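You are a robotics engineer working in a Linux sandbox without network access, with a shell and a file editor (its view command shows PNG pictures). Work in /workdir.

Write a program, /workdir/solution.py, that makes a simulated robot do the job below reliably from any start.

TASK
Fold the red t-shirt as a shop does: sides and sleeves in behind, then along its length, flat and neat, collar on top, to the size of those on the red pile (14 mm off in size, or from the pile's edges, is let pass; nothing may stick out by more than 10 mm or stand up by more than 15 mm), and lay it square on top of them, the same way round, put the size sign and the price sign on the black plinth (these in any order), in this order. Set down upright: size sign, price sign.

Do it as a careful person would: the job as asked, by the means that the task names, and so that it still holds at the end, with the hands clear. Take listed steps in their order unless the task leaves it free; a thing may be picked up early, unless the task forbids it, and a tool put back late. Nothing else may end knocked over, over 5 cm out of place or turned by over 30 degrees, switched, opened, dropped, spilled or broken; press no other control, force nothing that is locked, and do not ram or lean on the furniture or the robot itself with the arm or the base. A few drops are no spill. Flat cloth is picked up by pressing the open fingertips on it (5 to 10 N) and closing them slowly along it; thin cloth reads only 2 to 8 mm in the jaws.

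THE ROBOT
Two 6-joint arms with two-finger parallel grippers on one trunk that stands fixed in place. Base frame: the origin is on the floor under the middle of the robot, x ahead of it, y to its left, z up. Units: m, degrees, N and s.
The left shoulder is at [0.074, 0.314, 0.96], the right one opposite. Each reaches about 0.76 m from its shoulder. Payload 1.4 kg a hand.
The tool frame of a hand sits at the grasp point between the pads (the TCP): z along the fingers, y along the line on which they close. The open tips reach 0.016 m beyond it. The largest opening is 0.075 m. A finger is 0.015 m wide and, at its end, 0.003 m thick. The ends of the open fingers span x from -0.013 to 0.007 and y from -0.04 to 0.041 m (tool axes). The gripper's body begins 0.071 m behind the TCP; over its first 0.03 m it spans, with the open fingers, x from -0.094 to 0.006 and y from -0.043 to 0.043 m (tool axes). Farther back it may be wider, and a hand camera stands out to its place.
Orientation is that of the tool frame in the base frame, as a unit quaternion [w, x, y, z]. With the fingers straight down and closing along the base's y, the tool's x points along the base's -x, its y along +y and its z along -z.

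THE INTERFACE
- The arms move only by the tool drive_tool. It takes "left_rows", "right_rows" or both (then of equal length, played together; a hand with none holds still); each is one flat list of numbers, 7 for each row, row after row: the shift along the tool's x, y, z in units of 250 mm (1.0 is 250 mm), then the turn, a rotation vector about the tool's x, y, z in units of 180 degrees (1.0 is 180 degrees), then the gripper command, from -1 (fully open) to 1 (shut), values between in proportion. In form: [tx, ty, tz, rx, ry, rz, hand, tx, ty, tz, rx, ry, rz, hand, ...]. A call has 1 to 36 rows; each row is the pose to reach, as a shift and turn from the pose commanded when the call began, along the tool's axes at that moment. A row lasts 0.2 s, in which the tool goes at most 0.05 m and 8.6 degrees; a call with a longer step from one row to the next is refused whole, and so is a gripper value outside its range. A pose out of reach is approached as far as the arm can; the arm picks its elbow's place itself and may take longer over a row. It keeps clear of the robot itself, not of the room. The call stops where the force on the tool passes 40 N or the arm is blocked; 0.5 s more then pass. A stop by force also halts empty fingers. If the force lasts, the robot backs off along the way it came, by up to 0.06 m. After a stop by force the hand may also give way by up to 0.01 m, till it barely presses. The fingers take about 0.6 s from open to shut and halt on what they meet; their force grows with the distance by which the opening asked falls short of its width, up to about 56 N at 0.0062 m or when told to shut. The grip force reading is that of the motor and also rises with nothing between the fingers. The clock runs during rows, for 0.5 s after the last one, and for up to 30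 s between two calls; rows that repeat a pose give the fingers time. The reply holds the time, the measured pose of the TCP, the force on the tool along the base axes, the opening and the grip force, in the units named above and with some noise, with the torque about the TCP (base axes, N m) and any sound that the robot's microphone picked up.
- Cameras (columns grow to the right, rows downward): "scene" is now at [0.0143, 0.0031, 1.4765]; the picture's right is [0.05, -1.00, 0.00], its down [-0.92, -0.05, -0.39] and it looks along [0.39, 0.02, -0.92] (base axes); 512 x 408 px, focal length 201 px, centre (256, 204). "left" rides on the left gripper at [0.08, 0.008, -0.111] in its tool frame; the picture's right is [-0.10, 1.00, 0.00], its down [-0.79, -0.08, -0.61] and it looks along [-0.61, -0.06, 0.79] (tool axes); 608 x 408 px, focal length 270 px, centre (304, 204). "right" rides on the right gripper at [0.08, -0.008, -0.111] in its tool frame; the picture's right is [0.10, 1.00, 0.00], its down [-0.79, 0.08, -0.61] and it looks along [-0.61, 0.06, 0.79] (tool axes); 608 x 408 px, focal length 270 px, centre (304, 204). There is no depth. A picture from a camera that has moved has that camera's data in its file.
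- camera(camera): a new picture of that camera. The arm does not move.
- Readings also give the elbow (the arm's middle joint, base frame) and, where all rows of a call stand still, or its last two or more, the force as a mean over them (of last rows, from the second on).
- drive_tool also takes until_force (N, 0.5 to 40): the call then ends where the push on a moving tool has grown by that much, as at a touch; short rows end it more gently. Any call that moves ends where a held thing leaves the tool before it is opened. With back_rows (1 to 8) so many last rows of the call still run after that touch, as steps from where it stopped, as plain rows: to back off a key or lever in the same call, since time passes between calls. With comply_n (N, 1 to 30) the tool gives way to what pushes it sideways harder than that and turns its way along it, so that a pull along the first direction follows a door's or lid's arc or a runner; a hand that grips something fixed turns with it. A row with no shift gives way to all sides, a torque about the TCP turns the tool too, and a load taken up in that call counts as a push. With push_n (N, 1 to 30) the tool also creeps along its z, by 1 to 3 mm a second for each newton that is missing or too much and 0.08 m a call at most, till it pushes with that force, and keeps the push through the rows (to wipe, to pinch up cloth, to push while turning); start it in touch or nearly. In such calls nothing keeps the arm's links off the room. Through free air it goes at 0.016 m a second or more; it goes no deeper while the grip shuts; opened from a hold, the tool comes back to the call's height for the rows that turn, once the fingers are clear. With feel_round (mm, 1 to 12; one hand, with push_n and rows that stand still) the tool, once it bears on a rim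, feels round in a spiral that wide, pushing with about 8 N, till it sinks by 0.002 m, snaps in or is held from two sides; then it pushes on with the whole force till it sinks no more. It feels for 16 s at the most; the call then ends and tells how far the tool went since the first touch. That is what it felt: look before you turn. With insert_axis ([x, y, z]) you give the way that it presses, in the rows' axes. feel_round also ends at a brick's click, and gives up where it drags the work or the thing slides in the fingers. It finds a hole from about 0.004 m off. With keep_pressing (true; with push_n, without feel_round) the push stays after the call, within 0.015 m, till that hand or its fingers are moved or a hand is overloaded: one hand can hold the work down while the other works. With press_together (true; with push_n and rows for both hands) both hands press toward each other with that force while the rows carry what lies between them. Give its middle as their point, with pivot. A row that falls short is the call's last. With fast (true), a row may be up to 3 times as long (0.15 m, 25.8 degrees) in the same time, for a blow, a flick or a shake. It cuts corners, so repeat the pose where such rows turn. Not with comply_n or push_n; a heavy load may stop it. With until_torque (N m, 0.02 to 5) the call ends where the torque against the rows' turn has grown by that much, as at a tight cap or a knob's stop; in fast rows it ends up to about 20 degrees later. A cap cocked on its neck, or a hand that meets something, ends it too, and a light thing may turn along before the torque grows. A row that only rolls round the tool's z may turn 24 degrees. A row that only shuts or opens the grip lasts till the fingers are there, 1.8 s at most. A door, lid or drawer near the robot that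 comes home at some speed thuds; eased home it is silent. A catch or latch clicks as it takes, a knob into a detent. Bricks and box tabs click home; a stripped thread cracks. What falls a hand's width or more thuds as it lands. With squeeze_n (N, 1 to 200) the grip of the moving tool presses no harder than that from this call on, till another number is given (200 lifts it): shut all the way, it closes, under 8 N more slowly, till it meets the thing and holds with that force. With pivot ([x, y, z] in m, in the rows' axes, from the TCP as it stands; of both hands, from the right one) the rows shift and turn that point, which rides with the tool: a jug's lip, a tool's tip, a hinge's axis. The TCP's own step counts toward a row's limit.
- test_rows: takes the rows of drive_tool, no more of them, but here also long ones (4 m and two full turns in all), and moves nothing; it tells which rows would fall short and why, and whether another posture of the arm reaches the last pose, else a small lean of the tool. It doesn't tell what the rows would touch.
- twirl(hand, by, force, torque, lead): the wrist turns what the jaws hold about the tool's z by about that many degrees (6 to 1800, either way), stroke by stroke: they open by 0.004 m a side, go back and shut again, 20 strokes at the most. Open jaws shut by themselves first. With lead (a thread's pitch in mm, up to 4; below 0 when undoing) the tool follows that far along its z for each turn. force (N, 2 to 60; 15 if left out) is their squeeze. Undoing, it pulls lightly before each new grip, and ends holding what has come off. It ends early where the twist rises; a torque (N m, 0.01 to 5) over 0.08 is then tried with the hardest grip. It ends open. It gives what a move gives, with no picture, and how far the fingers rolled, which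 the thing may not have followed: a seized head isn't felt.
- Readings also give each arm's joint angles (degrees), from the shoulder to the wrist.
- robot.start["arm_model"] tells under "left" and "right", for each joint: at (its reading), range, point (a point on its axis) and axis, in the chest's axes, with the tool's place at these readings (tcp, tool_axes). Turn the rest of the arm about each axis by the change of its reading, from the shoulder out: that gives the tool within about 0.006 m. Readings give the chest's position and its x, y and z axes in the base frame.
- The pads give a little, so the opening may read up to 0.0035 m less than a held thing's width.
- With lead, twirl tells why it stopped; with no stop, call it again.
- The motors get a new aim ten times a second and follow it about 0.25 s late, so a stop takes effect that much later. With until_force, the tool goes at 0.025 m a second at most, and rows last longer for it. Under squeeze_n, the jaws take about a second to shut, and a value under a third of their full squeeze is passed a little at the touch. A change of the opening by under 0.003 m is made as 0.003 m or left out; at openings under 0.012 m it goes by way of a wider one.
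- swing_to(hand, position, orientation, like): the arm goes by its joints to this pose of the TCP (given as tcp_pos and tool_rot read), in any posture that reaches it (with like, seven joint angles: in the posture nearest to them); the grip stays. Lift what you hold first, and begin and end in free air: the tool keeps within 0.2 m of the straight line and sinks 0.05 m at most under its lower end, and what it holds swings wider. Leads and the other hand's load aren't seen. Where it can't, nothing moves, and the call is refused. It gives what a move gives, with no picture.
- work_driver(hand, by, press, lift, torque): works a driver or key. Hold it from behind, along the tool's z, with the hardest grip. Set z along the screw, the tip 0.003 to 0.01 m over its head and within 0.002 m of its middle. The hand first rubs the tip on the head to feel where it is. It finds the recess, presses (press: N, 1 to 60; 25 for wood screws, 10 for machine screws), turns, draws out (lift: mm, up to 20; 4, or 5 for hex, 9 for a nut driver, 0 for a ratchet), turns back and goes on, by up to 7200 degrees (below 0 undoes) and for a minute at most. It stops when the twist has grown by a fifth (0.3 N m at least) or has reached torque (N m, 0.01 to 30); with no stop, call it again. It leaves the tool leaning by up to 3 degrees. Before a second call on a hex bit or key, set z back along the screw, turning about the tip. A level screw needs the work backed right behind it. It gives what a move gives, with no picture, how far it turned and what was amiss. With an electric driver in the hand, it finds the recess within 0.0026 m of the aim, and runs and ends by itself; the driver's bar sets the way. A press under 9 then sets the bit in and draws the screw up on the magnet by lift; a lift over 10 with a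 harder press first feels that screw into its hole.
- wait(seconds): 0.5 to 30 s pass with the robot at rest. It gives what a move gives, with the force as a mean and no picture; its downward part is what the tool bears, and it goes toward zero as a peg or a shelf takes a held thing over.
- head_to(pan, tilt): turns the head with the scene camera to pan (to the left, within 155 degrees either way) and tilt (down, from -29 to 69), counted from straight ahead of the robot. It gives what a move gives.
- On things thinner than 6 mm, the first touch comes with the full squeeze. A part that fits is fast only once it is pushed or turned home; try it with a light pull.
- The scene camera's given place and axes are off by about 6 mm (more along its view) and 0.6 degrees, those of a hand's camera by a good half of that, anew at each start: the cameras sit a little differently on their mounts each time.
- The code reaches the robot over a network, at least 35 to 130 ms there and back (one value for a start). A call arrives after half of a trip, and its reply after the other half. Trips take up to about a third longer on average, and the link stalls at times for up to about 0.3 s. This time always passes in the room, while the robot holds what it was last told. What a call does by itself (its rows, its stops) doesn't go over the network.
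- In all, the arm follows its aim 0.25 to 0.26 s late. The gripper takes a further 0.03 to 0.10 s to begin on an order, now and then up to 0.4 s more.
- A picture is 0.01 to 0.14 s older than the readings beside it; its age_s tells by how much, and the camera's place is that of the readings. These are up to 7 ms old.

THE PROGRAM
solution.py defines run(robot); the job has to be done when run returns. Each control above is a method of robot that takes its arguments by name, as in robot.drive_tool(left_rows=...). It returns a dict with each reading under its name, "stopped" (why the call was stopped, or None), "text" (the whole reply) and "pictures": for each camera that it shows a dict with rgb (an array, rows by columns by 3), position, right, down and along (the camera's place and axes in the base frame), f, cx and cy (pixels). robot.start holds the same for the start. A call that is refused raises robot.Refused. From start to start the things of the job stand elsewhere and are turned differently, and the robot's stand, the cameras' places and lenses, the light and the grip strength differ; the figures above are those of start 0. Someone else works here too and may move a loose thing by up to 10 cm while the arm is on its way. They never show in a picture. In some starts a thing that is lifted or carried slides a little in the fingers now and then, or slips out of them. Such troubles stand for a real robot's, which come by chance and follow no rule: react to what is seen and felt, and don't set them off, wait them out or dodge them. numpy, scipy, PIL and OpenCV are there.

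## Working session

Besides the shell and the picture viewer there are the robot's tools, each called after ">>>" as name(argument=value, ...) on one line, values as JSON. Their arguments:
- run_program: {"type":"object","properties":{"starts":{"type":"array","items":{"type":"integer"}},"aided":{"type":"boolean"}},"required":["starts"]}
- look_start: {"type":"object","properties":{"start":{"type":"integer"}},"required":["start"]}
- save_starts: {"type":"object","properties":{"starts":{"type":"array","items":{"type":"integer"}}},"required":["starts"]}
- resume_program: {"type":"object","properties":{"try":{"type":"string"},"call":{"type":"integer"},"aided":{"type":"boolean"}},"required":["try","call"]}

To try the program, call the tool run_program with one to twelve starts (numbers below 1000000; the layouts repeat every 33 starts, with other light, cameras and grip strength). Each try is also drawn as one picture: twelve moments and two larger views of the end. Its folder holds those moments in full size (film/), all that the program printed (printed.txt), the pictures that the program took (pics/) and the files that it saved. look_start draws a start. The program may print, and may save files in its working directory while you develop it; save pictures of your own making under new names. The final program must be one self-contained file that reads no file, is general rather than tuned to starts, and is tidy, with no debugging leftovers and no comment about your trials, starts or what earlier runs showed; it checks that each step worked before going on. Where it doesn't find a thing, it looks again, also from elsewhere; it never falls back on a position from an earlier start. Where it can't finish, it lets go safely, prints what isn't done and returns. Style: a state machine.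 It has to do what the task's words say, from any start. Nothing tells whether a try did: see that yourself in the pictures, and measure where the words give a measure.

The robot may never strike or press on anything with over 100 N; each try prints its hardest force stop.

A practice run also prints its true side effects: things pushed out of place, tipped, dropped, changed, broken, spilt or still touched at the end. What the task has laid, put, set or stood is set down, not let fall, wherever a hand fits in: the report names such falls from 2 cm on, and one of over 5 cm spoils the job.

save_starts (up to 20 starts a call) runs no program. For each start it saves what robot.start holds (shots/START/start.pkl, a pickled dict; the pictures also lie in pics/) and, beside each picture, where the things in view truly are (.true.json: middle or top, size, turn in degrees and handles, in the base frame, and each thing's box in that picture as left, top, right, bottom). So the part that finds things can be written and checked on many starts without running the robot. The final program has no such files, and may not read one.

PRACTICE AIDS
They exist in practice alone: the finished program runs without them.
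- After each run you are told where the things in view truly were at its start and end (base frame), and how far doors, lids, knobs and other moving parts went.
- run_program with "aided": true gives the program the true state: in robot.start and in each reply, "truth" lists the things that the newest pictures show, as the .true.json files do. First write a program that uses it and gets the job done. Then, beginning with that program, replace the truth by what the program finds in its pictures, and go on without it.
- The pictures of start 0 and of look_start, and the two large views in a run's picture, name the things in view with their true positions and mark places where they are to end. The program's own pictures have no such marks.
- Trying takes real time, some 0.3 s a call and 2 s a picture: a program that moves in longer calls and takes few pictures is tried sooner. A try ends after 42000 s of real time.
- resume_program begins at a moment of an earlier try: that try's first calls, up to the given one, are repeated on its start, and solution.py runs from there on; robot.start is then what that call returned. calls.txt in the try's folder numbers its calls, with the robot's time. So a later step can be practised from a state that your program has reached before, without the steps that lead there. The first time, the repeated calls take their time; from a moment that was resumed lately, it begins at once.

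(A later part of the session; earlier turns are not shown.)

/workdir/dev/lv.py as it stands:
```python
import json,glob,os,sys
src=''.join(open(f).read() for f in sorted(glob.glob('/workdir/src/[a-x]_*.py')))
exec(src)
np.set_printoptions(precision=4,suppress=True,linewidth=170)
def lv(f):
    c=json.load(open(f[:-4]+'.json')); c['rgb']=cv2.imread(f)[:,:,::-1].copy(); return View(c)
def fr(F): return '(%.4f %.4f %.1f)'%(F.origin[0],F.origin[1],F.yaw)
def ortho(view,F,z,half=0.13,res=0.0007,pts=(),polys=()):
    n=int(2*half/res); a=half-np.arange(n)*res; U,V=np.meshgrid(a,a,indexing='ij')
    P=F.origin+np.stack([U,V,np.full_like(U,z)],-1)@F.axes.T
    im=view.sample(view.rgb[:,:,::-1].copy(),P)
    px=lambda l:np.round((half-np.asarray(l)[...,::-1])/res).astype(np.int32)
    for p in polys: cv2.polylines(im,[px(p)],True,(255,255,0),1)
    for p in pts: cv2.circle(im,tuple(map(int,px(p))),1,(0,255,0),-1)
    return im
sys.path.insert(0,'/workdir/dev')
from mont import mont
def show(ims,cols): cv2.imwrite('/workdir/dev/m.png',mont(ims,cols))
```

```bash
cd /workdir && sed -n 1150,1708p solution.py | cut -c1-200 | head -c 29500
```

```text
        arms.follow({hand: [lay_pose(hand, pile, u, v, PILE_TOP + z) for z in (0.05, 0.004, 0.004, 0.05)]
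                     for hand in HANDS}, speed=0.07)
    arms.rise(HANDS, PILE_TOP + 0.1)


# ---------------------------------------------------------------- sliding the pile

PILE_GYRATION = 0.072  # turning the pile by a radian is as hard as sliding it this far
MOST_SLANT, MOST_OFFSET = 20, 0.04  # of an easy push, against the normal and the middle of the side that it bears on
STROKE, PUSH_LEAD = 0.16, 0.003  # the longest push between two looks, and how far the fingers bear ahead of their tips
BERTH = 0.015  # the least room kept from the plinth, against which the pile would wedge

# Stances of the pushing hand, the best first: its heading against the push and its tilt.
LOADED_STANCES = ((180, -24), (180, -18), (0, 47), (180, -13), (180, -7), (180, 0), (180, 6), (180, 12))
BARE_STANCES = ((180, -7), (180, -13), (180, 0), (180, -20), (0, 47), (180, 6), (180, 12))


class Push:
    """A push on the left or the right side of the lowest shirt, which takes the pile on an arc from start to end."""

    def __init__(self, start, end):
        self.start, self.end = start, end
        self.turn = end.yaw - start.yaw
        ahead, aside = 2 * start.towards(end, 0.5).local(end.origin) + 1e-9
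        self.ahead, self.length, self.side = ahead, np.hypot(ahead, aside), -np.sign(aside)
        self.offset = (PILE_GYRATION**2 * np.radians(self.turn) + self.side * WIDTH / 2 * ahead) / aside
        strain = max(abs(np.degrees(np.arctan(ahead / aside))) / MOST_SLANT, abs(self.offset) / MOST_OFFSET)
        self.cost = 0.02 + self.length * (1 + 0.3 * strain**2 + 10 * max(strain - 1, 0))

    def frame(self, share):
        scale = share * np.sinc(share * self.turn / 360) / np.sinc(self.turn / 360)
        chord = turn("z", (share - 1) * self.turn / 2) @ (self.end.origin - self.start.origin)
        return Frame(self.start.origin + scale * chord, self.start.yaw + share * self.turn)

    def frames(self):
        return [self.frame(share) for share in np.linspace(0, 1, int(self.length / 0.02) + 2)]

    def aimed(self):
        """The push to aim at: the fingers slip along the side, and their lean drives the pile ahead."""
        drift = 0.06 * self.length + 0.0003 * self.side * self.turn
        return Push(self.start, self.end.moved(0.3 * self.ahead - drift, 0))

    def stroke(self, stances, blocks):
        """A hand, its opening and its poses, with both fingertips low on the side; None if no hand reaches."""
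        offset, frames = np.clip(self.offset, -0.06, 0.052), self.frames()
        places = [(frames[0], 0.03, 0.06), (frames[0], 0.03, 0)] + [(frame, PUSH_LEAD, 0) for frame in frames]
        places += [(frames[-1], 0.03, 0), (frames[-1], 0.03, 0.06)]
        choices = itertools.product(range(-52, 53, 4), stances, HANDS[::-1])
        for lean, stance, hand in sorted(choices, key=lambda choice: abs(choice[0]) + 8 * stances.index(choice[1])):
            slope, poses = np.sin(np.radians(abs(lean))), []
            opening = min(FULL_OPEN, 0.008 / max(slope, 0.01), 2 * (0.065 - abs(offset + 0.005)))
            near, far = np.interp(offset + vec(-1, 1) * opening / 2, *PILE[:5].T)
            taper = bearing((opening, far - near))
            leaning = turn("z", (taper - 90) * self.side) @ turn("x", lean) @ attitude(*stance)
            for frame, back, height in places:
                pose = (frame.at(offset, self.side * ((near + far) / 2 + back), 0.005 + slope * opening / 2 + height),
                        frame.axes @ leaning)
                if not (reachable(hand, *pose, 0.016) and keeps_clear(*pose, opening, blocks)):
                    break
                poses.append(pose)
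            else:
                return hand, opening, poses
        return None


def plan_push(pile, goal, stances, blocks):
    """The next push and its stroke: straight to the goal, or the first of two that keep best clear of the blocks."""
    def clearance(frame):
        return min(gap(frame.world(PILE), block.outline) for block in blocks)

    def crowding(frame):
        wanted = min(BERTH, *(room + 0.1 * frame.distance(end) for end, room in ends))
        return max(wanted - clearance(frame), 0)

    ends, plans = [(end, clearance(end)) for end in (pile, goal)], [[Push(pile, goal)]]
    for length, side, slant, offset in itertools.product((0.03, 0.05, 0.08, 0.12, 0.16, 0.22), (-1, 1),
                                                         np.radians(np.linspace(-1, 1, 5) * MOST_SLANT),
                                                         np.linspace(-0.06, 0.06, 13)):
        ahead, aside = length * np.sin(slant), -side * length * np.cos(slant)
        half = np.degrees(offset * aside - side * WIDTH / 2 * ahead) / PILE_GYRATION**2 / 2
        if abs(half) < 20:
            via = pile.moved(0, 0, half).moved(ahead, aside, half)
            plans.append([Push(pile, via), Push(via, goal)])
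    lowest, best = np.inf, None
    for cost, plan in sorted(((sum(push.cost for push in plan), plan) for plan in plans), key=lambda pair: pair[0]):
        if cost > lowest:
            break
        cost += 20 * max(crowding(frame) for push in plan for frame in push.frames())
        push = Push(pile, plan[0].frame(1 / np.ceil(plan[0].length / STROKE)))
        stroke = cost < lowest and push.aimed().stroke(stances, blocks)
        if stroke:
            lowest, best = cost, (push, stroke)
    if not best:
        raise Failed("no hand can reach the side of the pile")
    return best


def push_pile(arms, hand, opening, poses):
    """Feels for the table beside the pile, as fingertips that graze it would jam, and pushes just above it."""
    over, beside, *path, back, away = poses
    arms.travel(hand, *over, opening)
    for height, speed in ((0.003, 0.08), (-0.008, 0.03)):
        arms.move(hand, beside[0] + height * UP, speed=speed)
    felt = arms.tip(hand)[0][2] - beside[0][2]
    if felt > 0.007:
        raise Failed("the fingers came down on the pile")
    lift = np.clip(felt + 0.003, -0.001, 0.0025) * UP
    if not arms.follow({hand: [(tip + lift, rot) for tip, rot in [beside] * 3 + path + path[-1:] * 2]}, speed=0.07):
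        raise Failed("the hand was stopped while sliding the pile")
    arms.follow({hand: [back, away]}, speed=0.1)
    arms.park(hand)


# ---------------------------------------------------------------- handling the signs

SIGN_GRIP, SIGN_HOVER = 0.013, 0.08  # heights of the fingertips at a sign and over it
OVER_TABLE, OVER_PLINTH = 0.012, PLINTH_TOP + 0.02  # heights of a carried sign
SIGN_SQUEEZE, FULL_SQUEEZE = 30, 200


class SignGrip:
    """A grip from above, with the hand turned by `heading` against the sign and leaning ahead by `tilt`."""

    def __init__(self, hand, heading, tilt):
        self.hand, self.heading, self.tilt = hand, heading, tilt
        self.span = SIGN_SIZE[0] if heading % 180 else SIGN_SIZE[1]
        self.opening = min(self.span + 0.03, FULL_OPEN)

    def pose(self, frame, height):
        rot = attitude(frame.yaw + self.heading, self.tilt)
        return frame.at(0, 0, height + SIGN_GRIP + 0.008) + 0.008 * rot[:, 2], rot

    def possible(self, frame, height, blocks):
        """Whether the hand can be at a sign there, with its fingers and its camera clear of the blocks."""
        tip, rot = self.pose(frame, height)
        return reachable(self.hand, tip, rot, 0.016) and keeps_clear(tip, rot, self.opening, blocks)

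    def hover(self, frame, base):
        tip, rot = self.pose(frame, base + SIGN_HOVER - SIGN_GRIP)
        return tip, lean_to_reach(self.hand, tip, rot, most=30)


def sign_route(grip, sign, goal, table, blocks):
    """Frames and heights for a way round the blocks.

    The way is low, and the jaws close along it if they can, so that a sign that sinks in them neither falls nor tips.
    """
    def posed(place, yaw, period=360):
        radial = bearing(place - arm_base(grip.hand))
        return Frame(place, radial + wrap(yaw + grip.heading - radial, period) - grip.heading)

    def leg(one, other):
        yaw = posed((one.origin + other.origin) / 2, bearing(other.origin - one.origin) + 90 - grip.heading, 180).yaw
        return Frame(one.origin, yaw), Frame(other.origin, yaw)

    def through(*stations):
        route = []
        for frame in [start] + [f for one, other in zip(stations, stations[1:]) for f in one.way_to(other)[1:]]:
            foot = hull(frame.world(SIGN_FOOT))
            gaps = [(gap(foot, block.outline), block.top > PLINTH_TOP) for block in blocks]
            height = OVER_PLINTH if any(room < 0.045 and not tall for room, tall in gaps) else OVER_TABLE
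            if (inside(foot, table).min() < 0.01 or any(room < 0.008 and tall for room, tall in gaps)
                    or not grip.possible(frame, height, blocks)):
                return None
            route.append((frame, height))
        return route

    start, end = (posed(block.frame.origin, block.frame.yaw) for block in (sign, goal))
    middle = start.towards(end, 0.5)
    for step in sorted(itertools.product(np.arange(-0.15, 0.16, 0.05), repeat=2), key=np.linalg.norm):
        via = Frame(middle.origin[:2] + step, middle.yaw)
        first, second = leg(start, via), leg(via, end)
        route = (through(start, *first, *second, end) or through(start, first[1], *second, end)
                 or through(start, via, end))
        if route:
            return route
    return None


def plan_sign(hand, sign, goals, table, blocks):
    """The easiest grip with which the hand can bring the sign to one of the goals, that goal, and the route."""
    grips = [SignGrip(hand, heading, tilt) for heading in (0, 90, 180, 270) for tilt in range(0, 46, 5)]
    for grip in sorted(grips, key=lambda grip: grip.tilt + (22 if grip.heading % 180 else 0)):
        if grip.possible(sign.frame, sign.base, blocks):
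            for goal in [goal for goal in goals if grip.possible(goal.frame, goal.base, blocks)][:4]:
                route = sign_route(grip, sign, goal, table, blocks)
                if route:
                    return grip, goal, route
    raise Failed(f"the {hand} hand has no way to move the sign")


def take_sign(arms, view, table, sign, grip):
    """Grips the sign, beginning over it, where the hand had this view of it."""
    hand = grip.hand
    tip, rot = grip.pose(sign.frame, sign.base)
    arms.move(hand, tip + 0.04 * UP, rot, opening=grip.opening, speed=0.08)
    arms.trim(hand, tip + 0.04 * UP, 0.003)
    if sign_contrast(arms.look(hand), table, sign) < 0.4 * sign_contrast(view, table, sign):
        raise Failed("the sign is no longer under the fingers")
    if not arms.shift({hand: -0.04 * UP}, speed=0.06) or arms.tip(hand)[0][2] > tip[2] + 0.007:
        arms.rise([hand], sign.base + SIGN_HOVER, speed=0.08)
        raise Failed("the hand was stopped on its way down to the sign")
    arms.grip([hand], 0, 6, squeeze_n=SIGN_SQUEEZE)
    if abs(arms.width(hand) - grip.span) > 0.006:
        raise Failed("the fingers did not catch the sign")


def move_sign(arms, sign, grip, goal, route):
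    """Lifts the gripped sign, carries it along the route and sets it down."""
    hand = grip.hand
    held = arms.tip(hand)[0] - grip.pose(sign.frame, sign.base)[0]
    path = [grip.pose(frame, height + held[2]) for frame, height in route]
    if not arms.move(hand, *path[0], speed=0.05):
        raise Failed("the sign did not come up")
    arms.trim(hand, path[0][0], 0.003)
    droop = arms.target(hand)[0][2] - arms.tip(hand)[0][2]
    if (not arms.follow({hand: [(tip + droop * UP, rot) for tip, rot in path[1:]]}, speed=0.12)
            or abs(arms.width(hand) - grip.span) > 0.006):
        raise Failed("the sign did not come along")
    for most in (route[-1][1] - goal.base + 0.003, 0.004, 0.004):
        height = arms.tip(hand)[0][2]
        left, pressed = height - grip.pose(goal.frame, goal.base + held[2])[0][2], height - arms.target(hand)[0][2]
        if left < 0.0015 or pressed > 0.006:
            break
        arms.shift({hand: -min(left + 0.001, most) * UP}, speed=0.03)
    arms.follow({hand: [arms.target(hand)] * 4}, opening=grip.opening, squeeze_n=FULL_SQUEEZE)
    arms.rise([hand], goal.base + SIGN_HOVER, speed=0.08)


# ---------------------------------------------------------------- the job

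HEAD_POSES = ((-5, 58), (-25, 52), (20, 64))
FOLDING, LAYING, RETURNING = "folding the t-shirt", "laying it on the pile", "sliding the pile back"
SIZING, SQUARING = "getting it to the pile's size", "getting it square with the pile"
SIGNS = "standing the signs on the plinth"
LET_PASS = 0.014
ATTEMPTS, VISITS = 4, 16  # how often a state may fail in a row, and how often it may be entered
PILE_MEETS, PACKAGE_MEETS = -0.12, 0.07  # the y at which both hands reach the pile and the folded t-shirt
PILE_NEAREST, PILE_FARTHEST = 0.415, 0.6  # the range of x in which they work well on the pile there


class Job:
    """A state machine. Each state looks, acts, checks the outcome and gives the next state."""

    def __init__(self, robot):
        self.arms = Arms(robot)
        self.troubles = (Failed, robot.Refused, ValueError, spatial.QhullError)  # the last two: too little to fit to
        self.table = self.edge = self.plinth = self.pile = self.home = self.shirt = self.spot = None
        self.sides, self.visits = list(HANDS), []
        self.to_do = [FOLDING, LAYING, SIGNS]

    def run(self):
        state, failures = self.survey, 0
        while state:
            self.visits.append(state)
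            if failures >= ATTEMPTS or self.visits.count(state) > VISITS:
                state = self.return_pile if state in (self.fetch_pile, self.stack, self.flatten) else None
                failures = 0
                continue
            try:
                state, failures = state(), 0
            except self.troubles as trouble:
                print(f"{state.__name__}: {trouble}")
                failures += 1
                if not self.let_go():
                    break
        print("Not done: " + ", ".join(self.to_do) if self.to_do else "The job is done.")

    # ------------------------------------------------------------ looking

    def find(self, finder):
        """What the finder makes of a view from the head; it looks again from elsewhere if need be."""
        for attempt, pose in enumerate(HEAD_POSES):
            if attempt:
                self.arms.turn_head(*pose)
            try:
                return finder(self.arms.look("scene"))
            except Failed as trouble:
                last = trouble
            finally:
                if attempt:
                    self.arms.turn_head(*HEAD_POSES[0])
        raise last

    def find_shirt(self, outline, keep=off_cuffs, turned=0):
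        """Finds the shirt anew by the outline that it should have by now. Gives the view, with the pile left out."""
        def finder(view):
            view = view.without(self.pile, PILE * 1.05, PILE_TOP)
            yaws = self.shirt.yaw + np.arange(-30, turned + 31, 3)
            score, frame = match_outline(view, view.red_mask(), outline, CLOTH, yaws)
            if score < 0.6:
                raise Failed("the t-shirt does not have the shape that it should")
            return view, fit_outline(view.lift(view.cloth_edges(), 0.003), frame, outline, keep)[0]

        view, self.shirt = self.find(finder)
        return view

    def find_unmoved_part(self):
        """Finds the shirt by the parts that the fold of the present side leaves where they are."""
        sign = SIGN[self.sides[0]]
        outline, sure = (SHIRT, off_cuffs) if len(self.sides) == 2 else (HALF_FOLDED, off_lower_sides)
        return self.find_shirt(outline, lambda local: sure(local) & (sign * local[:, 1] < 0.045))

    def find_package(self):
        def finder(view):
            view = view.without(self.pile, PILE * 1.05, PILE_TOP)
            return view, find_block(view, PACKAGE, PACKAGE_TOP, self.shirt)

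        view, self.shirt = self.find(finder)
        return view

    def find_pile(self, outline, top):
        """Finds the bare pile, leaving out the shirt, which has this outline and height by now."""
        def finder(view):
            return find_block(view.without(self.shirt, outline, top), PILE, PILE_TOP, self.pile)

        self.pile = self.find(finder)

    def locate_sign(self, view, name):
        return find_sign(view, self.table, self.plinth, name)

    def find_signs(self):
        return {name: self.find(lambda view: self.locate_sign(view, name)) for name in SIGN_NAMES}

    # ------------------------------------------------------------ helpers

    def park(self, hands=HANDS):
        for hand in hands:
            self.arms.park(hand)

    def choose_spot(self):
        """The place for the folding: near the robot, and far enough from the pile for the hands to work."""
        self.spot = Frame((max(self.edge + 0.012, 0.265), max(self.pile.world(PILE)[:, 1].max() + 0.205, 0)), 0)

    def meeting(self):
        return Frame((max(self.edge + 0.095, 0.4), PACKAGE_MEETS), 0)

    def slide_pile(self, goal, stances):
        push, stroke = plan_push(self.pile, goal, stances, [Block(self.plinth, PLINTH, PLINTH_TOP)])
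        push_pile(self.arms, *stroke)
        self.pile = push.end

    def let_go(self):
        """Lowers what is held, opens the hands and takes them away."""
        arms = self.arms
        try:
            for hand in HANDS[::-1]:
                if arms.opening[hand] < HOLDS_CLOTH < arms.width(hand):
                    arms.shift({hand: UP * min(SIGN_GRIP - arms.height(hand), 0)}, until_force=25)
                arms.grip([hand], max(arms.opening[hand], min(arms.width(hand) + 0.03, FULL_OPEN)), 3,
                          squeeze_n=FULL_SQUEEZE)
                arms.rise([hand], 0.12)
            self.park(sorted(HANDS, key=lambda hand: -arms.tip(hand)[0][0]))
        except self.troubles as trouble:
            print(f"The hands could not be taken away: {trouble}")
            return False
        return True

    def bring_sign(self, hand, name, signs, goals):
        """Takes a sign to one of the goals, with a close look from over it before the grip."""
        blocks = [Block(self.plinth, PLINTH, PLINTH_TOP), Block(self.pile, CORNERS * (LENGTH, WIDTH) / 2, 0.08)]
        blocks += [signs[other] for other in SIGN_NAMES if other != name]
        sign = signs[name]
        for _ in range(4):
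            grip, goal, route = plan_sign(hand, sign, goals, self.table, blocks)
            self.arms.travel(hand, *grip.hover(sign.frame, sign.base), grip.opening)
            view = self.arms.look(hand)
            before, sign = sign.frame, self.locate_sign(view, name)
            turned = wrap(sign.frame.yaw - before.yaw, 180)
            sign = sign_block(Frame(sign.frame.origin, before.yaw + turned), sign.base)
            route = grip.possible(sign.frame, sign.base, blocks) and sign_route(grip, sign, goal, self.table, blocks)
            if route and sign.frame.distance(before) < 0.015 and abs(turned) < 20:
                take_sign(self.arms, view, self.table, sign, grip)
                move_sign(self.arms, sign, grip, goal, route)
                if goal.base and not stands_upright(self.arms.look(hand), self.table, self.plinth, name):
                    self.to_do.append(f"standing the {name} upright")
                return self.park([hand])
        raise Failed(f"the {name} is not where the hand can take it")

    def free_places(self, xs, ys, yaws, signs, name):
        """Places on the table that are well clear of the other sign."""
        frames = [Frame((x, y), yaw) for x, y, yaw in itertools.product(xs, ys, yaws)]
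        return [sign_block(frame) for frame in frames if inside(frame.origin, self.table) > 0.055
                and all(frame.distance(sign.frame) > 0.11 for other, sign in signs.items() if other != name)]

    # ------------------------------------------------------------ states

    def survey(self):
        """Calibrates hands and cameras on the open shirt, and finds the things."""
        arms = self.arms
        arms.calibration = Calibration()
        self.park()
        arms.turn_head(*HEAD_POSES[0])
        shirt = self.find(find_open_shirt)
        shots = [arms.shot("scene")]
        for hand in HANDS:
            for posture in survey_poses(hand, shirt, 8):
                arms.swing(hand, posture.joints, FULL_OPEN)
                shots.append(arms.shot(hand))
            arms.park(hand)
        if self.find(find_open_shirt).distance(shirt) > 0.004:
            raise Failed("the t-shirt has been moved")
        self.shirt, shares = arms.calibration.fit(shots, shirt)
        if np.median(shares) < 0.7:
            raise Failed("the views of the t-shirt don't agree")
        self.table = self.find(find_table)
        xs = np.arange(0.1, 0.6, 0.002)
        self.edge = xs[np.argmax(inside(np.column_stack([xs, 0 * xs]), self.table) > 0)]
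        self.plinth = self.find(lambda view: find_plinth(view, self.table))
        self.find_pile(SHIRT, CLOTH)
        self.choose_spot()
        return self.clear_room

    def clear_room(self):
        """Stands the signs aside where they are in the way of the folding."""
        room = hull(np.vstack([self.shirt.world(SHIRT), self.spot.world(CORNERS * (0.2, 0.225) + (0.17, 0)),
                               self.meeting().world([(0.02, 0.225), (0.12, 0.225)])]))
        signs = self.find_signs()
        in_the_way = [name for name in SIGN_NAMES if gap(signs[name].outline, room) < 0.025]
        if not in_the_way:
            return self.centre_shirt
        name = max(in_the_way, key=lambda name: signs[name].frame.origin[1])
        goals = self.free_places(np.arange(0.3, 0.6, 0.03), np.arange(0.3, 0.6, 0.03), (0, 90, 180, 270), signs, name)
        goals = sorted((goal for goal in goals if gap(goal.outline, room) > 0.06),
                       key=lambda goal: goal.frame.distance(signs[name].frame) + 0.5 * abs(goal.frame.origin[0] - 0.42))
        self.bring_sign("left", name, signs, goals)
        return self.clear_room

    def centre_shirt(self):
        """Draws the open shirt to where both arms reach all of it."""
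        self.find_shirt(SHIRT)
        ahead, aside = self.spot.local(self.shirt.at(0.2, 0)) - (0.2, 0)
        if ahead > 0.025 or abs(aside) > 0.025 or abs(self.shirt.yaw) > 6:
            u = 0.04 if ahead > 0.45 * abs(aside) else 0.17  # drawn sideways by its hem, it would wrinkle
            holds = {hand: (u, 0.1 * SIGN[hand], 0, 0) for hand in HANDS}
            press_and_drag(self.arms, holds, self.shirt.way_to(self.spot))
            self.park()
            self.shirt = self.spot
            self.find_shirt(SHIRT)
        return self.fold_hem_corner

    def fold_hem_corner(self):
        hand = self.sides[0]
        self.find_shirt(SHIRT if len(self.sides) == 2 else HALF_FOLDED)
        fold_corner(self.arms, hand, self.shirt)
        self.park([hand])
        view = self.find_unmoved_part()
        check_side(view, self.shirt, SIGN[hand], 0.04)
        return self.fold_side

    def fold_side(self):
        hand = self.sides[0]
        view = self.find_unmoved_part()
        fold_sleeve(self.arms, hand, self.shirt, find_sleeve(view, self.shirt, SIGN[hand]))
        self.park([hand])
        view = self.find_shirt(HALF_FOLDED if len(self.sides) == 2 else STRIP, off_lower_sides)
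        check_side(view, self.shirt, SIGN[hand], STRIP_LENGTH)
        self.sides.pop(0)
        return self.fold_hem_corner if self.sides else self.turn_round

    def turn_round(self):
        """Turns the collar to the robot, so that it points away after the last fold, as on the pile."""
        self.find_shirt(STRIP, off_lower_sides, turned=90)
        if self.shirt.yaw > 160:
            return self.fold_length
        middle = self.spot.moved(STRIP_LENGTH / 2 - 0.01 * (self.spot.origin[0] > self.edge + 0.03), 0, 176)
        quarter_turn(self.arms, self.shirt, middle.moved(-STRIP_LENGTH / 2, 0))
        self.park(HANDS[::-1])
        return self.turn_round

    def fold_length(self):
        view = self.find_shirt(STRIP, off_lower_sides)
        self.shirt = fold_across(self.arms, view, self.shirt)
        self.park()
        self.to_do[self.to_do.index(FOLDING)] = SIZING
        return self.line_up

    def line_up(self):
        """Slides the package to the left, which makes room for the pile between the arms."""
        view = self.find_package()
        size = np.ptp(self.shirt.local(block_edges(view, self.shirt, PACKAGE, PACKAGE_TOP)), axis=0)
        if SIZING in self.to_do and np.abs(size - np.ptp(PACKAGE, axis=0)).max() < LET_PASS:
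            self.to_do.remove(SIZING)
        goal = self.meeting()
        ahead, aside = goal.local(self.shirt.origin)
        if ahead < 0.03 and -0.012 < aside < 0.025 and abs(self.shirt.yaw) < 12:
            self.find_pile(PACKAGE * 1.05, PACKAGE_TOP)
            self.home = self.pile
            self.to_do.append(RETURNING)
            return self.fetch_pile
        shift_package(self.arms, "left", self.shirt, goal)
        self.park(["left"])
        self.shirt = goal
        return self.line_up

    def fetch_pile(self):
        """Slides the pile, a push at a time, to where both hands reach it."""
        x, y, _ = self.home.origin
        x = max(x - 0.2 * (PILE_MEETS - y), min(x + 0.01, 0.52))
        goal = Frame((np.clip(x, PILE_NEAREST + 0.045, PILE_FARTHEST - 0.035), PILE_MEETS), 4)
        self.find_pile(PACKAGE * 1.05, PACKAGE_TOP)
        x, y, _ = self.pile.origin
        if PILE_NEAREST < x < PILE_FARTHEST and y > PILE_MEETS - 0.02 and abs(self.pile.yaw - goal.yaw) < 12:
            return self.stack
        self.slide_pile(goal, BARE_STANCES)
        return self.fetch_pile

    def stack(self):
        self.find_package()
        opening = LAY_OPENING if self.visits.count(self.stack) == 1 else FULL_OPEN  # wider jaws reach more of the hem
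        lay_on_pile(self.arms, lift_package(self.arms, self.shirt, opening), self.pile)
        self.to_do[self.to_do.index(LAYING)] = SQUARING
        return self.flatten

    def flatten(self):
        pat_down(self.arms, self.pile)
        self.park()
        view = self.arms.look("scene")
        beyond = np.abs(self.pile.local(block_edges(view, self.pile, PILE, STACK_TOP))) - (LENGTH / 2, WIDTH / 2)
        if (beyond > LET_PASS).sum() < 0.02 * len(beyond) and print_place(view, self.pile, STACK_TOP) < 0:
            self.to_do.remove(SQUARING)
        return self.return_pile

    def return_pile(self):
        """Slides the pile, a push at a time, back to where it stood, but not tight against the plinth."""
        tight = max(BERTH + 0.01 - gap(self.home.world(PILE), self.plinth.world(PLINTH)), 0)
        goal = Frame(self.home.origin + tight * unit(self.home.origin - self.plinth.origin), 0.75 * self.home.yaw)
        if LAYING in self.to_do:
            self.find_pile(PACKAGE * 1.1, PACKAGE_TOP)
        else:
            self.pile = self.find(lambda view: find_block(view, PILE, STACK_TOP, self.pile))
        leeway = np.interp(self.visits.count(self.return_pile), (3, 7), (1, 1.3))
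        if self.pile.distance(self.home) < 0.029 * leeway and abs(self.pile.yaw - self.home.yaw) < 17 * leeway:
            self.to_do.remove(RETURNING)
            return None if LAYING in self.to_do else self.place_signs
        self.slide_pile(goal, LOADED_STANCES)
        return self.return_pile

    def place_signs(self):
        """The left hand brings each sign to the middle of the table, the right one from there to the plinth."""
        signs = self.find_signs()
        waiting = [name for name in SIGN_NAMES if inside(self.plinth.local(signs[name].outline), PLINTH).min() < 0.003]
        if not waiting:
            self.to_do.remove(SIGNS)
            return None
        name = min(waiting, key=lambda name: signs[name].frame.origin[1])
        if signs[name].frame.origin[1] > 0.06:
            xs = np.clip(self.plinth.origin[0], 0.335, 0.39) + vec(0, 0.04, 0.08)
            self.bring_sign("left", name, signs, self.free_places(xs, (0, 0.04), (0, 180, 90, 270), signs, name))
        else:
            taken = [self.plinth.local(signs[other].frame.origin)[1] for other in SIGN_NAMES if other not in waiting]
            v = 0.043 if taken and taken[0] < 0 else -0.043
            goals = [sign_block(self.plinth.moved(u, v, yaw), PLINTH_TOP) for u in (0, -0.011) for yaw in (-90, 90)]
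            self.bring_sign("right", name, signs, goals)
        return self.place_signs


def run(robot):
    Job(robot).run()
```

>>> run_program(starts=[50030,50035,50038,50041,50044,50047,50053,50056,50059,50084,50083,50091])

```text
start 50030: the program ran to its end; ended at 574 s after 280 calls; force stops 0; side effects: none; picture: runs/126_start50030/film.png
truly, at the start (base frame, m): red t-shirt middle [0.473, 0.026, 0.742], its own corners (two of the hem, then the upper outer ends) [[0.303, -0.124, 0.742], [0.279, 0.144, 0.745], [0.541, 0.242, 0.743], [0.579, -0.174, 0.743]], the middle of its top edge [0.633, 0.041, 0.742], 100% lying open; size sign middle [0.25, 0.457, 0.761], turned -86.0 degrees; black plinth top [0.265, -0.34, 0.755], turned -90.0 degrees; price sign middle [0.262, 0.312, 0.761], turned 153.0 degrees; folded red t-shirt middle [0.518, -0.334, 0.77], turned -97.0 degrees; folded red t-shirt middle [0.515, -0.337, 0.75], turned -99.0 degrees
truly, at the end (base frame, m): red t-shirt middle [0.519, -0.326, 0.791], its own corners (two of the hem, then the upper outer ends) [[0.589, -0.315, 0.791], [0.571, -0.355, 0.789], [0.543, -0.288, 0.794], [0.525, -0.36, 0.788]], the middle of its top edge [0.607, -0.342, 0.782], 29% lying open; size sign middle [0.268, -0.302, 0.776], turned 91.0 degrees; black plinth top [0.265, -0.34, 0.755], turned -90.0 degrees; price sign middle [0.269, -0.386, 0.776], turned 92.0 degrees
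The job is done.

start 50035: the program ran to its end; ended at 628 s after 314 calls; force stops 0; side effects: none; picture: runs/126_start50035/film.png
truly, at the start (base frame, m): red t-shirt middle [0.538, -0.023, 0.742], its own corners (two of the hem, then the upper outer ends) [[0.35, -0.15, 0.742], [0.364, 0.119, 0.744], [0.635, 0.181, 0.743], [0.616, -0.236, 0.743]], the middle of its top edge [0.698, -0.031, 0.742], 100% lying open; size sign middle [0.366, 0.262, 0.761], turned 30.0 degrees; black plinth top [0.365, -0.44, 0.755], turned -90.0 degrees; price sign middle [0.405, 0.138, 0.761], turned 33.0 degrees; folded red t-shirt middle [0.583, -0.371, 0.77], turned -101.0 degrees; folded red t-shirt middle [0.58, -0.375, 0.75], turned -103.0 degrees
truly, at the end (base frame, m): red t-shirt middle [0.546, -0.369, 0.791], its own corners (two of the hem, then the upper outer ends) [[0.603, -0.378, 0.791], [0.606, -0.404, 0.791], [0.566, -0.317, 0.794], [0.548, -0.395, 0.785]], the middle of its top edge [0.636, -0.383, 0.782], 28% lying open; size sign middle [0.36, -0.486, 0.776], turned -90.0 degrees; black plinth top [0.365, -0.44, 0.755], turned -90.0 degrees; price sign middle [0.36, -0.401, 0.776], turned -90.0 degrees
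The job is done.

start 50038: the program ran to its end; ended at 582 s after 292 calls; force stops 0; side effects: none; picture: runs/126_start50038/film.png
truly, at the start (base frame, m): red t-shirt middle [0.46, 0.024, 0.742], its own corners (two of the hem, then the upper outer ends) [[0.278, -0.111, 0.742], [0.277, 0.158, 0.745], [0.547, 0.233, 0.743], [0.548, -0.185, 0.743]], the middle of its top edge [0.62, 0.024, 0.742], 100% lying open; size sign middle [0.38, 0.393, 0.761], turned 164.0 degrees; black plinth top [0.315, -0.44, 0.755], turned -90.0 degrees; price sign middle [0.589, 0.198, 0.761], turned -84.0 degrees; folded red t-shirt middle [0.563, -0.399, 0.77], turned -111.0 degrees; folded red t-shirt middle [0.561, -0.4, 0.75], turned -114.0 degrees
truly, at the end (base frame, m): red t-shirt middle [0.536, -0.393, 0.791], its own corners (two of the hem, then the upper outer ends) [[0.602, -0.395, 0.79], [0.589, -0.441, 0.789], [0.558, -0.351, 0.794], [0.522, -0.402, 0.785]], the middle of its top edge [0.621, -0.41, 0.782], 28% lying open; size sign middle [0.308, -0.394, 0.776], turned 91.0 degrees; black plinth top [0.315, -0.44, 0.755], turned -90.0 degrees; price sign middle [0.309, -0.479, 0.776], turned -90.0 degrees
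The job is done.

start 50041: the program ran to its end; ended at 613 s after 310 calls; force stops 0; side effects: none; picture: runs/126_start50041/film.png
truly, at the start (base frame, m): red t-shirt middle [0.573, -0.032, 0.742], its own corners (two of the hem, then the upper outer ends) [[0.416, -0.194, 0.742], [0.372, 0.072, 0.745], [0.626, 0.189, 0.743], [0.694, -0.224, 0.743]], the middle of its top edge [0.732, -0.006, 0.742], 100% lying open; size sign middle [0.374, 0.251, 0.761], turned -173.0 degrees; black plinth top [0.415, -0.39, 0.755], turned -90.0 degrees; price sign middle [0.435, 0.171, 0.761], turned -61.0 degrees
truly, at the end (base frame, m): red t-shirt middle [0.629, -0.38, 0.791], its own corners (two of the hem, then the upper outer ends) [[0.696, -0.374, 0.79], [0.691, -0.421, 0.789], [0.652, -0.336, 0.794], [0.643, -0.41, 0.785]], the middle of its top edge [0.719, -0.386, 0.782], 29% lying open; size sign middle [0.414, -0.428, 0.776], turned 88.0 degrees; black plinth top [0.415, -0.39, 0.755], turned -90.0 degrees; price sign middle [0.413, -0.346, 0.776], turned -92.0 degrees
The job is done.

start 50044: the program ran to its end; ended at 593 s after 301 calls; force stops 0; side effects: none; picture: runs/126_start50044/film.png
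truly, at the start (base frame, m): red t-shirt middle [0.521, 0.005, 0.742], its own corners (two of the hem, then the upper outer ends) [[0.341, -0.134, 0.742], [0.336, 0.136, 0.745], [0.604, 0.216, 0.743], [0.613, -0.202, 0.743]], the middle of its top edge [0.681, 0.008, 0.742], 100% lying open; size sign middle [0.439, 0.212, 0.761], turned 163.0 degrees; black plinth top [0.415, -0.34, 0.755], turned -90.0 degrees; price sign middle [0.411, 0.391, 0.761], turned -156.0 degrees
truly, at the end (base frame, m): red t-shirt middle [0.595, -0.388, 0.791], its own corners (two of the hem, then the upper outer ends) [[0.65, -0.434, 0.79], [0.628, -0.45, 0.79], [0.637, -0.382, 0.794], [0.578, -0.433, 0.79]], the middle of its top edge [0.659, -0.439, 0.782], 28% lying open; size sign middle [0.421, -0.293, 0.776], turned 90.0 degrees; black plinth top [0.415, -0.34, 0.755], turned -90.0 degrees; price sign middle [0.423, -0.38, 0.776], turned 90.0 degrees
The job is done.

start 50047: the program ran to its end; ended at 729 s after 341 calls; force stops 0; side effects: none; picture: runs/126_start50047/film.png
truly, at the start (base frame, m): red t-shirt middle [0.588, -0.093, 0.742], its own corners (two of the hem, then the upper outer ends) [[0.416, -0.241, 0.742], [0.396, 0.028, 0.745], [0.659, 0.122, 0.743], [0.691, -0.295, 0.743]], the middle of its top edge [0.748, -0.081, 0.742], 100% lying open; size sign middle [0.396, 0.2, 0.761], turned -114.0 degrees; black plinth top [0.415, -0.44, 0.755], turned -90.0 degrees; price sign middle [0.482, 0.339, 0.761], turned 150.0 degrees
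truly, at the end (base frame, m): red t-shirt middle [0.574, -0.454, 0.791], its own corners (two of the hem, then the upper outer ends) [[0.638, -0.418, 0.791], [0.653, -0.47, 0.79], [0.589, -0.408, 0.794], [0.605, -0.477, 0.787]], the middle of its top edge [0.656, -0.423, 0.784], 29% lying open; size sign middle [0.415, -0.398, 0.776], turned 89.0 degrees; black plinth top [0.415, -0.44, 0.755], turned -90.0 degrees; price sign middle [0.417, -0.484, 0.776], turned 90.0 degrees
The job is done.

start 50053: the program ran to its end; ended at 654 s after 324 calls; force stops 0; side effects: none; picture: runs/126_start50053/film.png
truly, at the start (base frame, m): red t-shirt middle [0.473, -0.074, 0.742], its own corners (two of the hem, then the upper outer ends) [[0.291, -0.209, 0.742], [0.29, 0.06, 0.745], [0.56, 0.135, 0.743], [0.561, -0.283, 0.743]], the middle of its top edge [0.633, -0.074, 0.742], 100% lying open; size sign middle [0.357, 0.118, 0.761], turned -39.0 degrees; black plinth top [0.315, -0.44, 0.755], turned -90.0 degrees; price sign middle [0.593, 0.217, 0.761], turned 30.0 degrees; folded red t-shirt middle [0.498, -0.396, 0.77], turned -60.0 degrees; folded red t-shirt middle [0.492, -0.393, 0.75], turned -63.0 degrees
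truly, at the end (base frame, m): red t-shirt middle [0.505, -0.387, 0.791], its own corners (two of the hem, then the upper outer ends) [[0.56, -0.363, 0.79], [0.582, -0.412, 0.79], [0.513, -0.338, 0.794], [0.533, -0.413, 0.785]], the middle of its top edge [0.587, -0.368, 0.782], 29% lying open; size sign middle [0.316, -0.482, 0.776], turned -89.0 degrees; black plinth top [0.315, -0.44, 0.755], turned -90.0 degrees; price sign middle [0.313, -0.396, 0.776], turned -89.0 degrees; folded red t-shirt middle [0.514, -0.386, 0.77], turned -76.0 degrees; folded red t-shirt middle [0.513, -0.384, 0.75], turned -74.0 degrees
The job is done.

start 50056: the program ran to its end; ended at 647 s after 326 calls; force stops 0; side effects: none; picture: runs/126_start50056/film.png
truly, at the start (base frame, m): red t-shirt middle [0.491, -0.068, 0.742], its own corners (two of the hem, then the upper outer ends) [[0.327, -0.225, 0.742], [0.293, 0.042, 0.745], [0.551, 0.151, 0.743], [0.604, -0.264, 0.743]], the middle of its top edge [0.65, -0.047, 0.742], 100% lying open; size sign middle [0.331, 0.229, 0.761], turned -93.0 degrees; black plinth top [0.365, -0.44, 0.755], turned -90.0 degrees; price sign middle [0.479, 0.279, 0.761], turned 0.0 degrees
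truly, at the end (base frame, m): red t-shirt middle [0.579, -0.446, 0.791], its own corners (two of the hem, then the upper outer ends) [[0.641, -0.429, 0.789], [0.65, -0.483, 0.79], [0.598, -0.407, 0.794], [0.594, -0.489, 0.79]], the middle of its top edge [0.665, -0.457, 0.782], 29% lying open; size sign middle [0.361, -0.4, 0.776], turned 89.0 degrees; black plinth top [0.365, -0.44, 0.755], turned -90.0 degrees; price sign middle [0.364, -0.484, 0.776], turned -90.0 degrees
The job is done.

start 50059: the program ran to its end; ended at 591 s after 296 calls; force stops 0; side effects: none; picture: runs/126_start50059/film.png
truly, at the start (base frame, m): red t-shirt middle [0.51, 0.028, 0.742], its own corners (two of the hem, then the upper outer ends) [[0.32, -0.097, 0.742], [0.335, 0.172, 0.745], [0.609, 0.232, 0.743], [0.586, -0.186, 0.743]], the middle of its top edge [0.67, 0.019, 0.742], 100% lying open; size sign middle [0.4, 0.465, 0.761], turned -28.0 degrees; black plinth top [0.365, -0.34, 0.755], turned -90.0 degrees; price sign middle [0.527, 0.283, 0.761], turned 75.0 degrees; folded red t-shirt middle [0.522, -0.304, 0.77], turned -96.0 degrees; folded red t-shirt middle [0.518, -0.306, 0.75], turned -99.0 degrees
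truly, at the end (base frame, m): red t-shirt middle [0.519, -0.297, 0.791], its own corners (two of the hem, then the upper outer ends) [[0.573, -0.296, 0.788], [0.571, -0.356, 0.79], [0.552, -0.265, 0.795], [0.527, -0.34, 0.788]], the middle of its top edge [0.608, -0.32, 0.782], 29% lying open; size sign middle [0.362, -0.302, 0.776], turned -89.0 degrees; black plinth top [0.365, -0.34, 0.755], turned -90.0 degrees; price sign middle [0.364, -0.385, 0.776], turned -88.0 degrees
The job is done.

start 50084: the program ran to its end; ended at 648 s after 326 calls; force stops 0; side effects: none; picture: runs/126_start50084/film.png
truly, at the start (base frame, m): red t-shirt middle [0.458, -0.104, 0.742], its own corners (two of the hem, then the upper outer ends) [[0.282, -0.247, 0.742], [0.269, 0.022, 0.745], [0.535, 0.109, 0.743], [0.555, -0.309, 0.743]], the middle of its top edge [0.618, -0.096, 0.742], 100% lying open; size sign middle [0.339, 0.4, 0.761], turned -74.0 degrees; black plinth top [0.265, -0.44, 0.755], turned -90.0 degrees; price sign middle [0.273, 0.266, 0.761], turned -132.0 degrees
truly, at the end (base frame, m): red t-shirt middle [0.414, -0.469, 0.791], its own corners (two of the hem, then the upper outer ends) [[0.48, -0.476, 0.79], [0.454, -0.531, 0.79], [0.453, -0.443, 0.794], [0.405, -0.51, 0.788]], the middle of its top edge [0.492, -0.505, 0.783], 29% lying open; size sign middle [0.255, -0.487, 0.776], turned -91.0 degrees; black plinth top [0.265, -0.44, 0.755], turned -90.0 degrees; price sign middle [0.266, -0.397, 0.776], turned 90.0 degrees; folded red t-shirt middle [0.421, -0.474, 0.77], turned -116.0 degrees; folded red t-shirt middle [0.417, -0.481, 0.75], turned -115.0 degrees
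place_signs: the sign is no longer under the fingers
The job is done.

start 50083: the program ran to its end; ended at 652 s after 336 calls; force stops 0; side effects: none; picture: runs/126_start50083/film.png
truly, at the start (base frame, m): red t-shirt middle [0.473, -0.021, 0.742], its own corners (two of the hem, then the upper outer ends) [[0.327, -0.194, 0.742], [0.265, 0.068, 0.745], [0.511, 0.202, 0.743], [0.607, -0.204, 0.743]], the middle of its top edge [0.63, 0.016, 0.742], 100% lying open; size sign middle [0.247, 0.277, 0.761], turned -47.0 degrees; black plinth top [0.265, -0.39, 0.755], turned -90.0 degrees; price sign middle [0.406, 0.27, 0.761], turned -65.0 degrees
truly, at the end (base frame, m): red t-shirt middle [0.407, -0.477, 0.791], its own corners (two of the hem, then the upper outer ends) [[0.457, -0.495, 0.789], [0.461, -0.523, 0.791], [0.435, -0.424, 0.794], [0.417, -0.505, 0.79]], the middle of its top edge [0.489, -0.506, 0.782], 28% lying open; size sign middle [0.26, -0.433, 0.776], turned -91.0 degrees; black plinth top [0.265, -0.39, 0.755], turned -90.0 degrees; price sign middle [0.261, -0.348, 0.776], turned -90.0 degrees; folded red t-shirt middle [0.417, -0.482, 0.77], turned -103.0 degrees; folded red t-shirt middle [0.414, -0.492, 0.75], turned -101.0 degrees
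clear_room: the sign is no longer under the fingers
The job is done.

start 50091: the program ran to its end; ended at 623 s after 307 calls; force stops 0; side effects: none; picture: runs/126_start50091/film.png
truly, at the start (base frame, m): red t-shirt middle [0.474, 0.036, 0.742], its own corners (two of the hem, then the upper outer ends) [[0.286, -0.092, 0.742], [0.297, 0.177, 0.745], [0.569, 0.241, 0.743], [0.553, -0.176, 0.743]], the middle of its top edge [0.634, 0.03, 0.742], 100% lying open; size sign middle [0.47, 0.286, 0.761], turned -9.0 degrees; black plinth top [0.365, -0.34, 0.755], turned -90.0 degrees; price sign middle [0.569, 0.391, 0.761], turned 51.0 degrees; folded red t-shirt middle [0.501, -0.436, 0.77], turned -89.0 degrees; folded red t-shirt middle [0.498, -0.433, 0.75], turned -91.0 degrees
truly, at the end (base frame, m): red t-shirt middle [0.51, -0.445, 0.791], its own corners (two of the hem, then the upper outer ends) [[0.557, -0.434, 0.788], [0.56, -0.462, 0.79], [0.545, -0.406, 0.794], [0.51, -0.477, 0.789]], the middle of its top edge [0.6, -0.457, 0.782], 30% lying open; size sign middle [0.365, -0.382, 0.776], turned -92.0 degrees; black plinth top [0.365, -0.34, 0.755], turned -90.0 degrees; price sign middle [0.363, -0.293, 0.776], turned -92.0 degrees; folded red t-shirt middle [0.518, -0.444, 0.77], turned -90.0 degrees; folded red t-shirt middle [0.52, -0.438, 0.75], turned -88.0 degrees
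The job is done.
```

```bash
cd /workdir && python3 dev/k1.py 126 && cp dev/m.png dev/m126.png
```

```text
50030 dz 2 far L 83 R 79 right -84 overhang -0
50035 dz 12 far L 74 R 80 right -86 overhang 4
50038 dz 0 far L 75 R 86 right -87 overhang 1
50041 dz -2 far L 83 R 80 right -77 overhang -2
50044 dz 8 far L 83 R 71 right -80 overhang 1
50047 dz -2 far L 74 R 77 right -79 overhang 3
50053 dz 0 far L 85 R 79 right -80 overhang 3
50056 dz 2 far L 77 R 80 right -80 overhang -1
50059 dz 4 far L 88 R 81 right -79 overhang -4
50083 dz -8 far L 79 R 76 right -73 overhang 3
50084 dz -10 far L 75 R 82 right -81 overhang 1
50091 dz -8 far L 84 R 82 right -81 overhang -0
```

View /workdir/dev/m126.png

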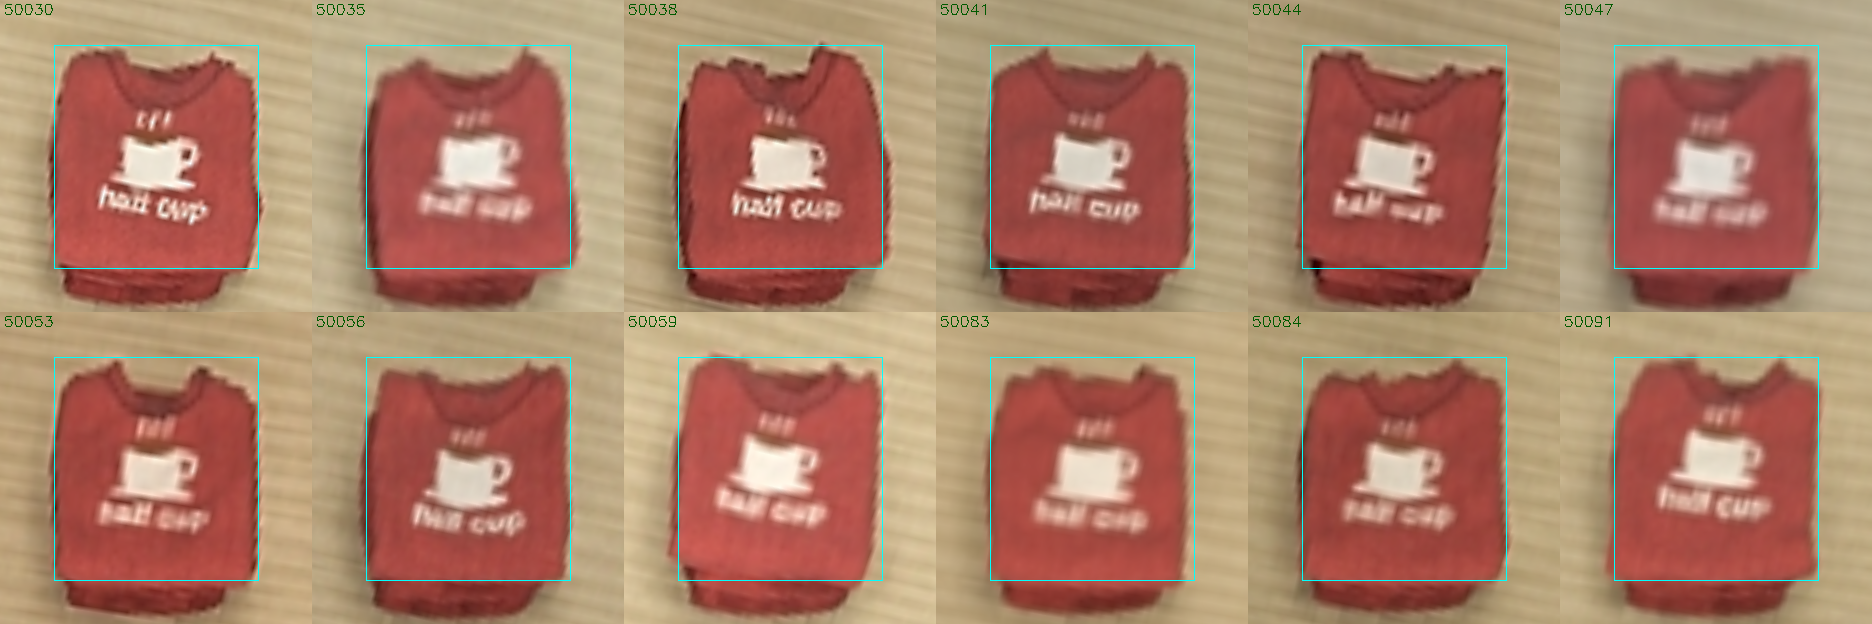

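```bash
cd /workdir && python3 dev/j2.py 126 && cp dev/m.png dev/m126b.png; cat dev/j2.py
```

```text
# last scene view of unaided runs: j2.py RUN -> dev/m.png
exec(open('/workdir/dev/j1.py').read().split('for d in sorted')[0])
for d in sorted(glob.glob('runs/%s_start*'%sys.argv[1])):
    f=sorted(glob.glob(d+'/pics/*scene.png'))[-1]; im=cv2.imread(f); c=blob(im)
    p=cv2.getRectSubPix(im,(96,120),tuple(c[0]+(6,20)) if c else (256,204)); p=cv2.resize(p,None,fx=3.2,fy=3.2,interpolation=cv2.INTER_CUBIC)
    cv2.putText(p,d.split('start')[-1],(3,14),0,0.5,(0,90,0),1); ims.append(p)
cv2.imwrite('dev/m.png',mont(ims,6))
```

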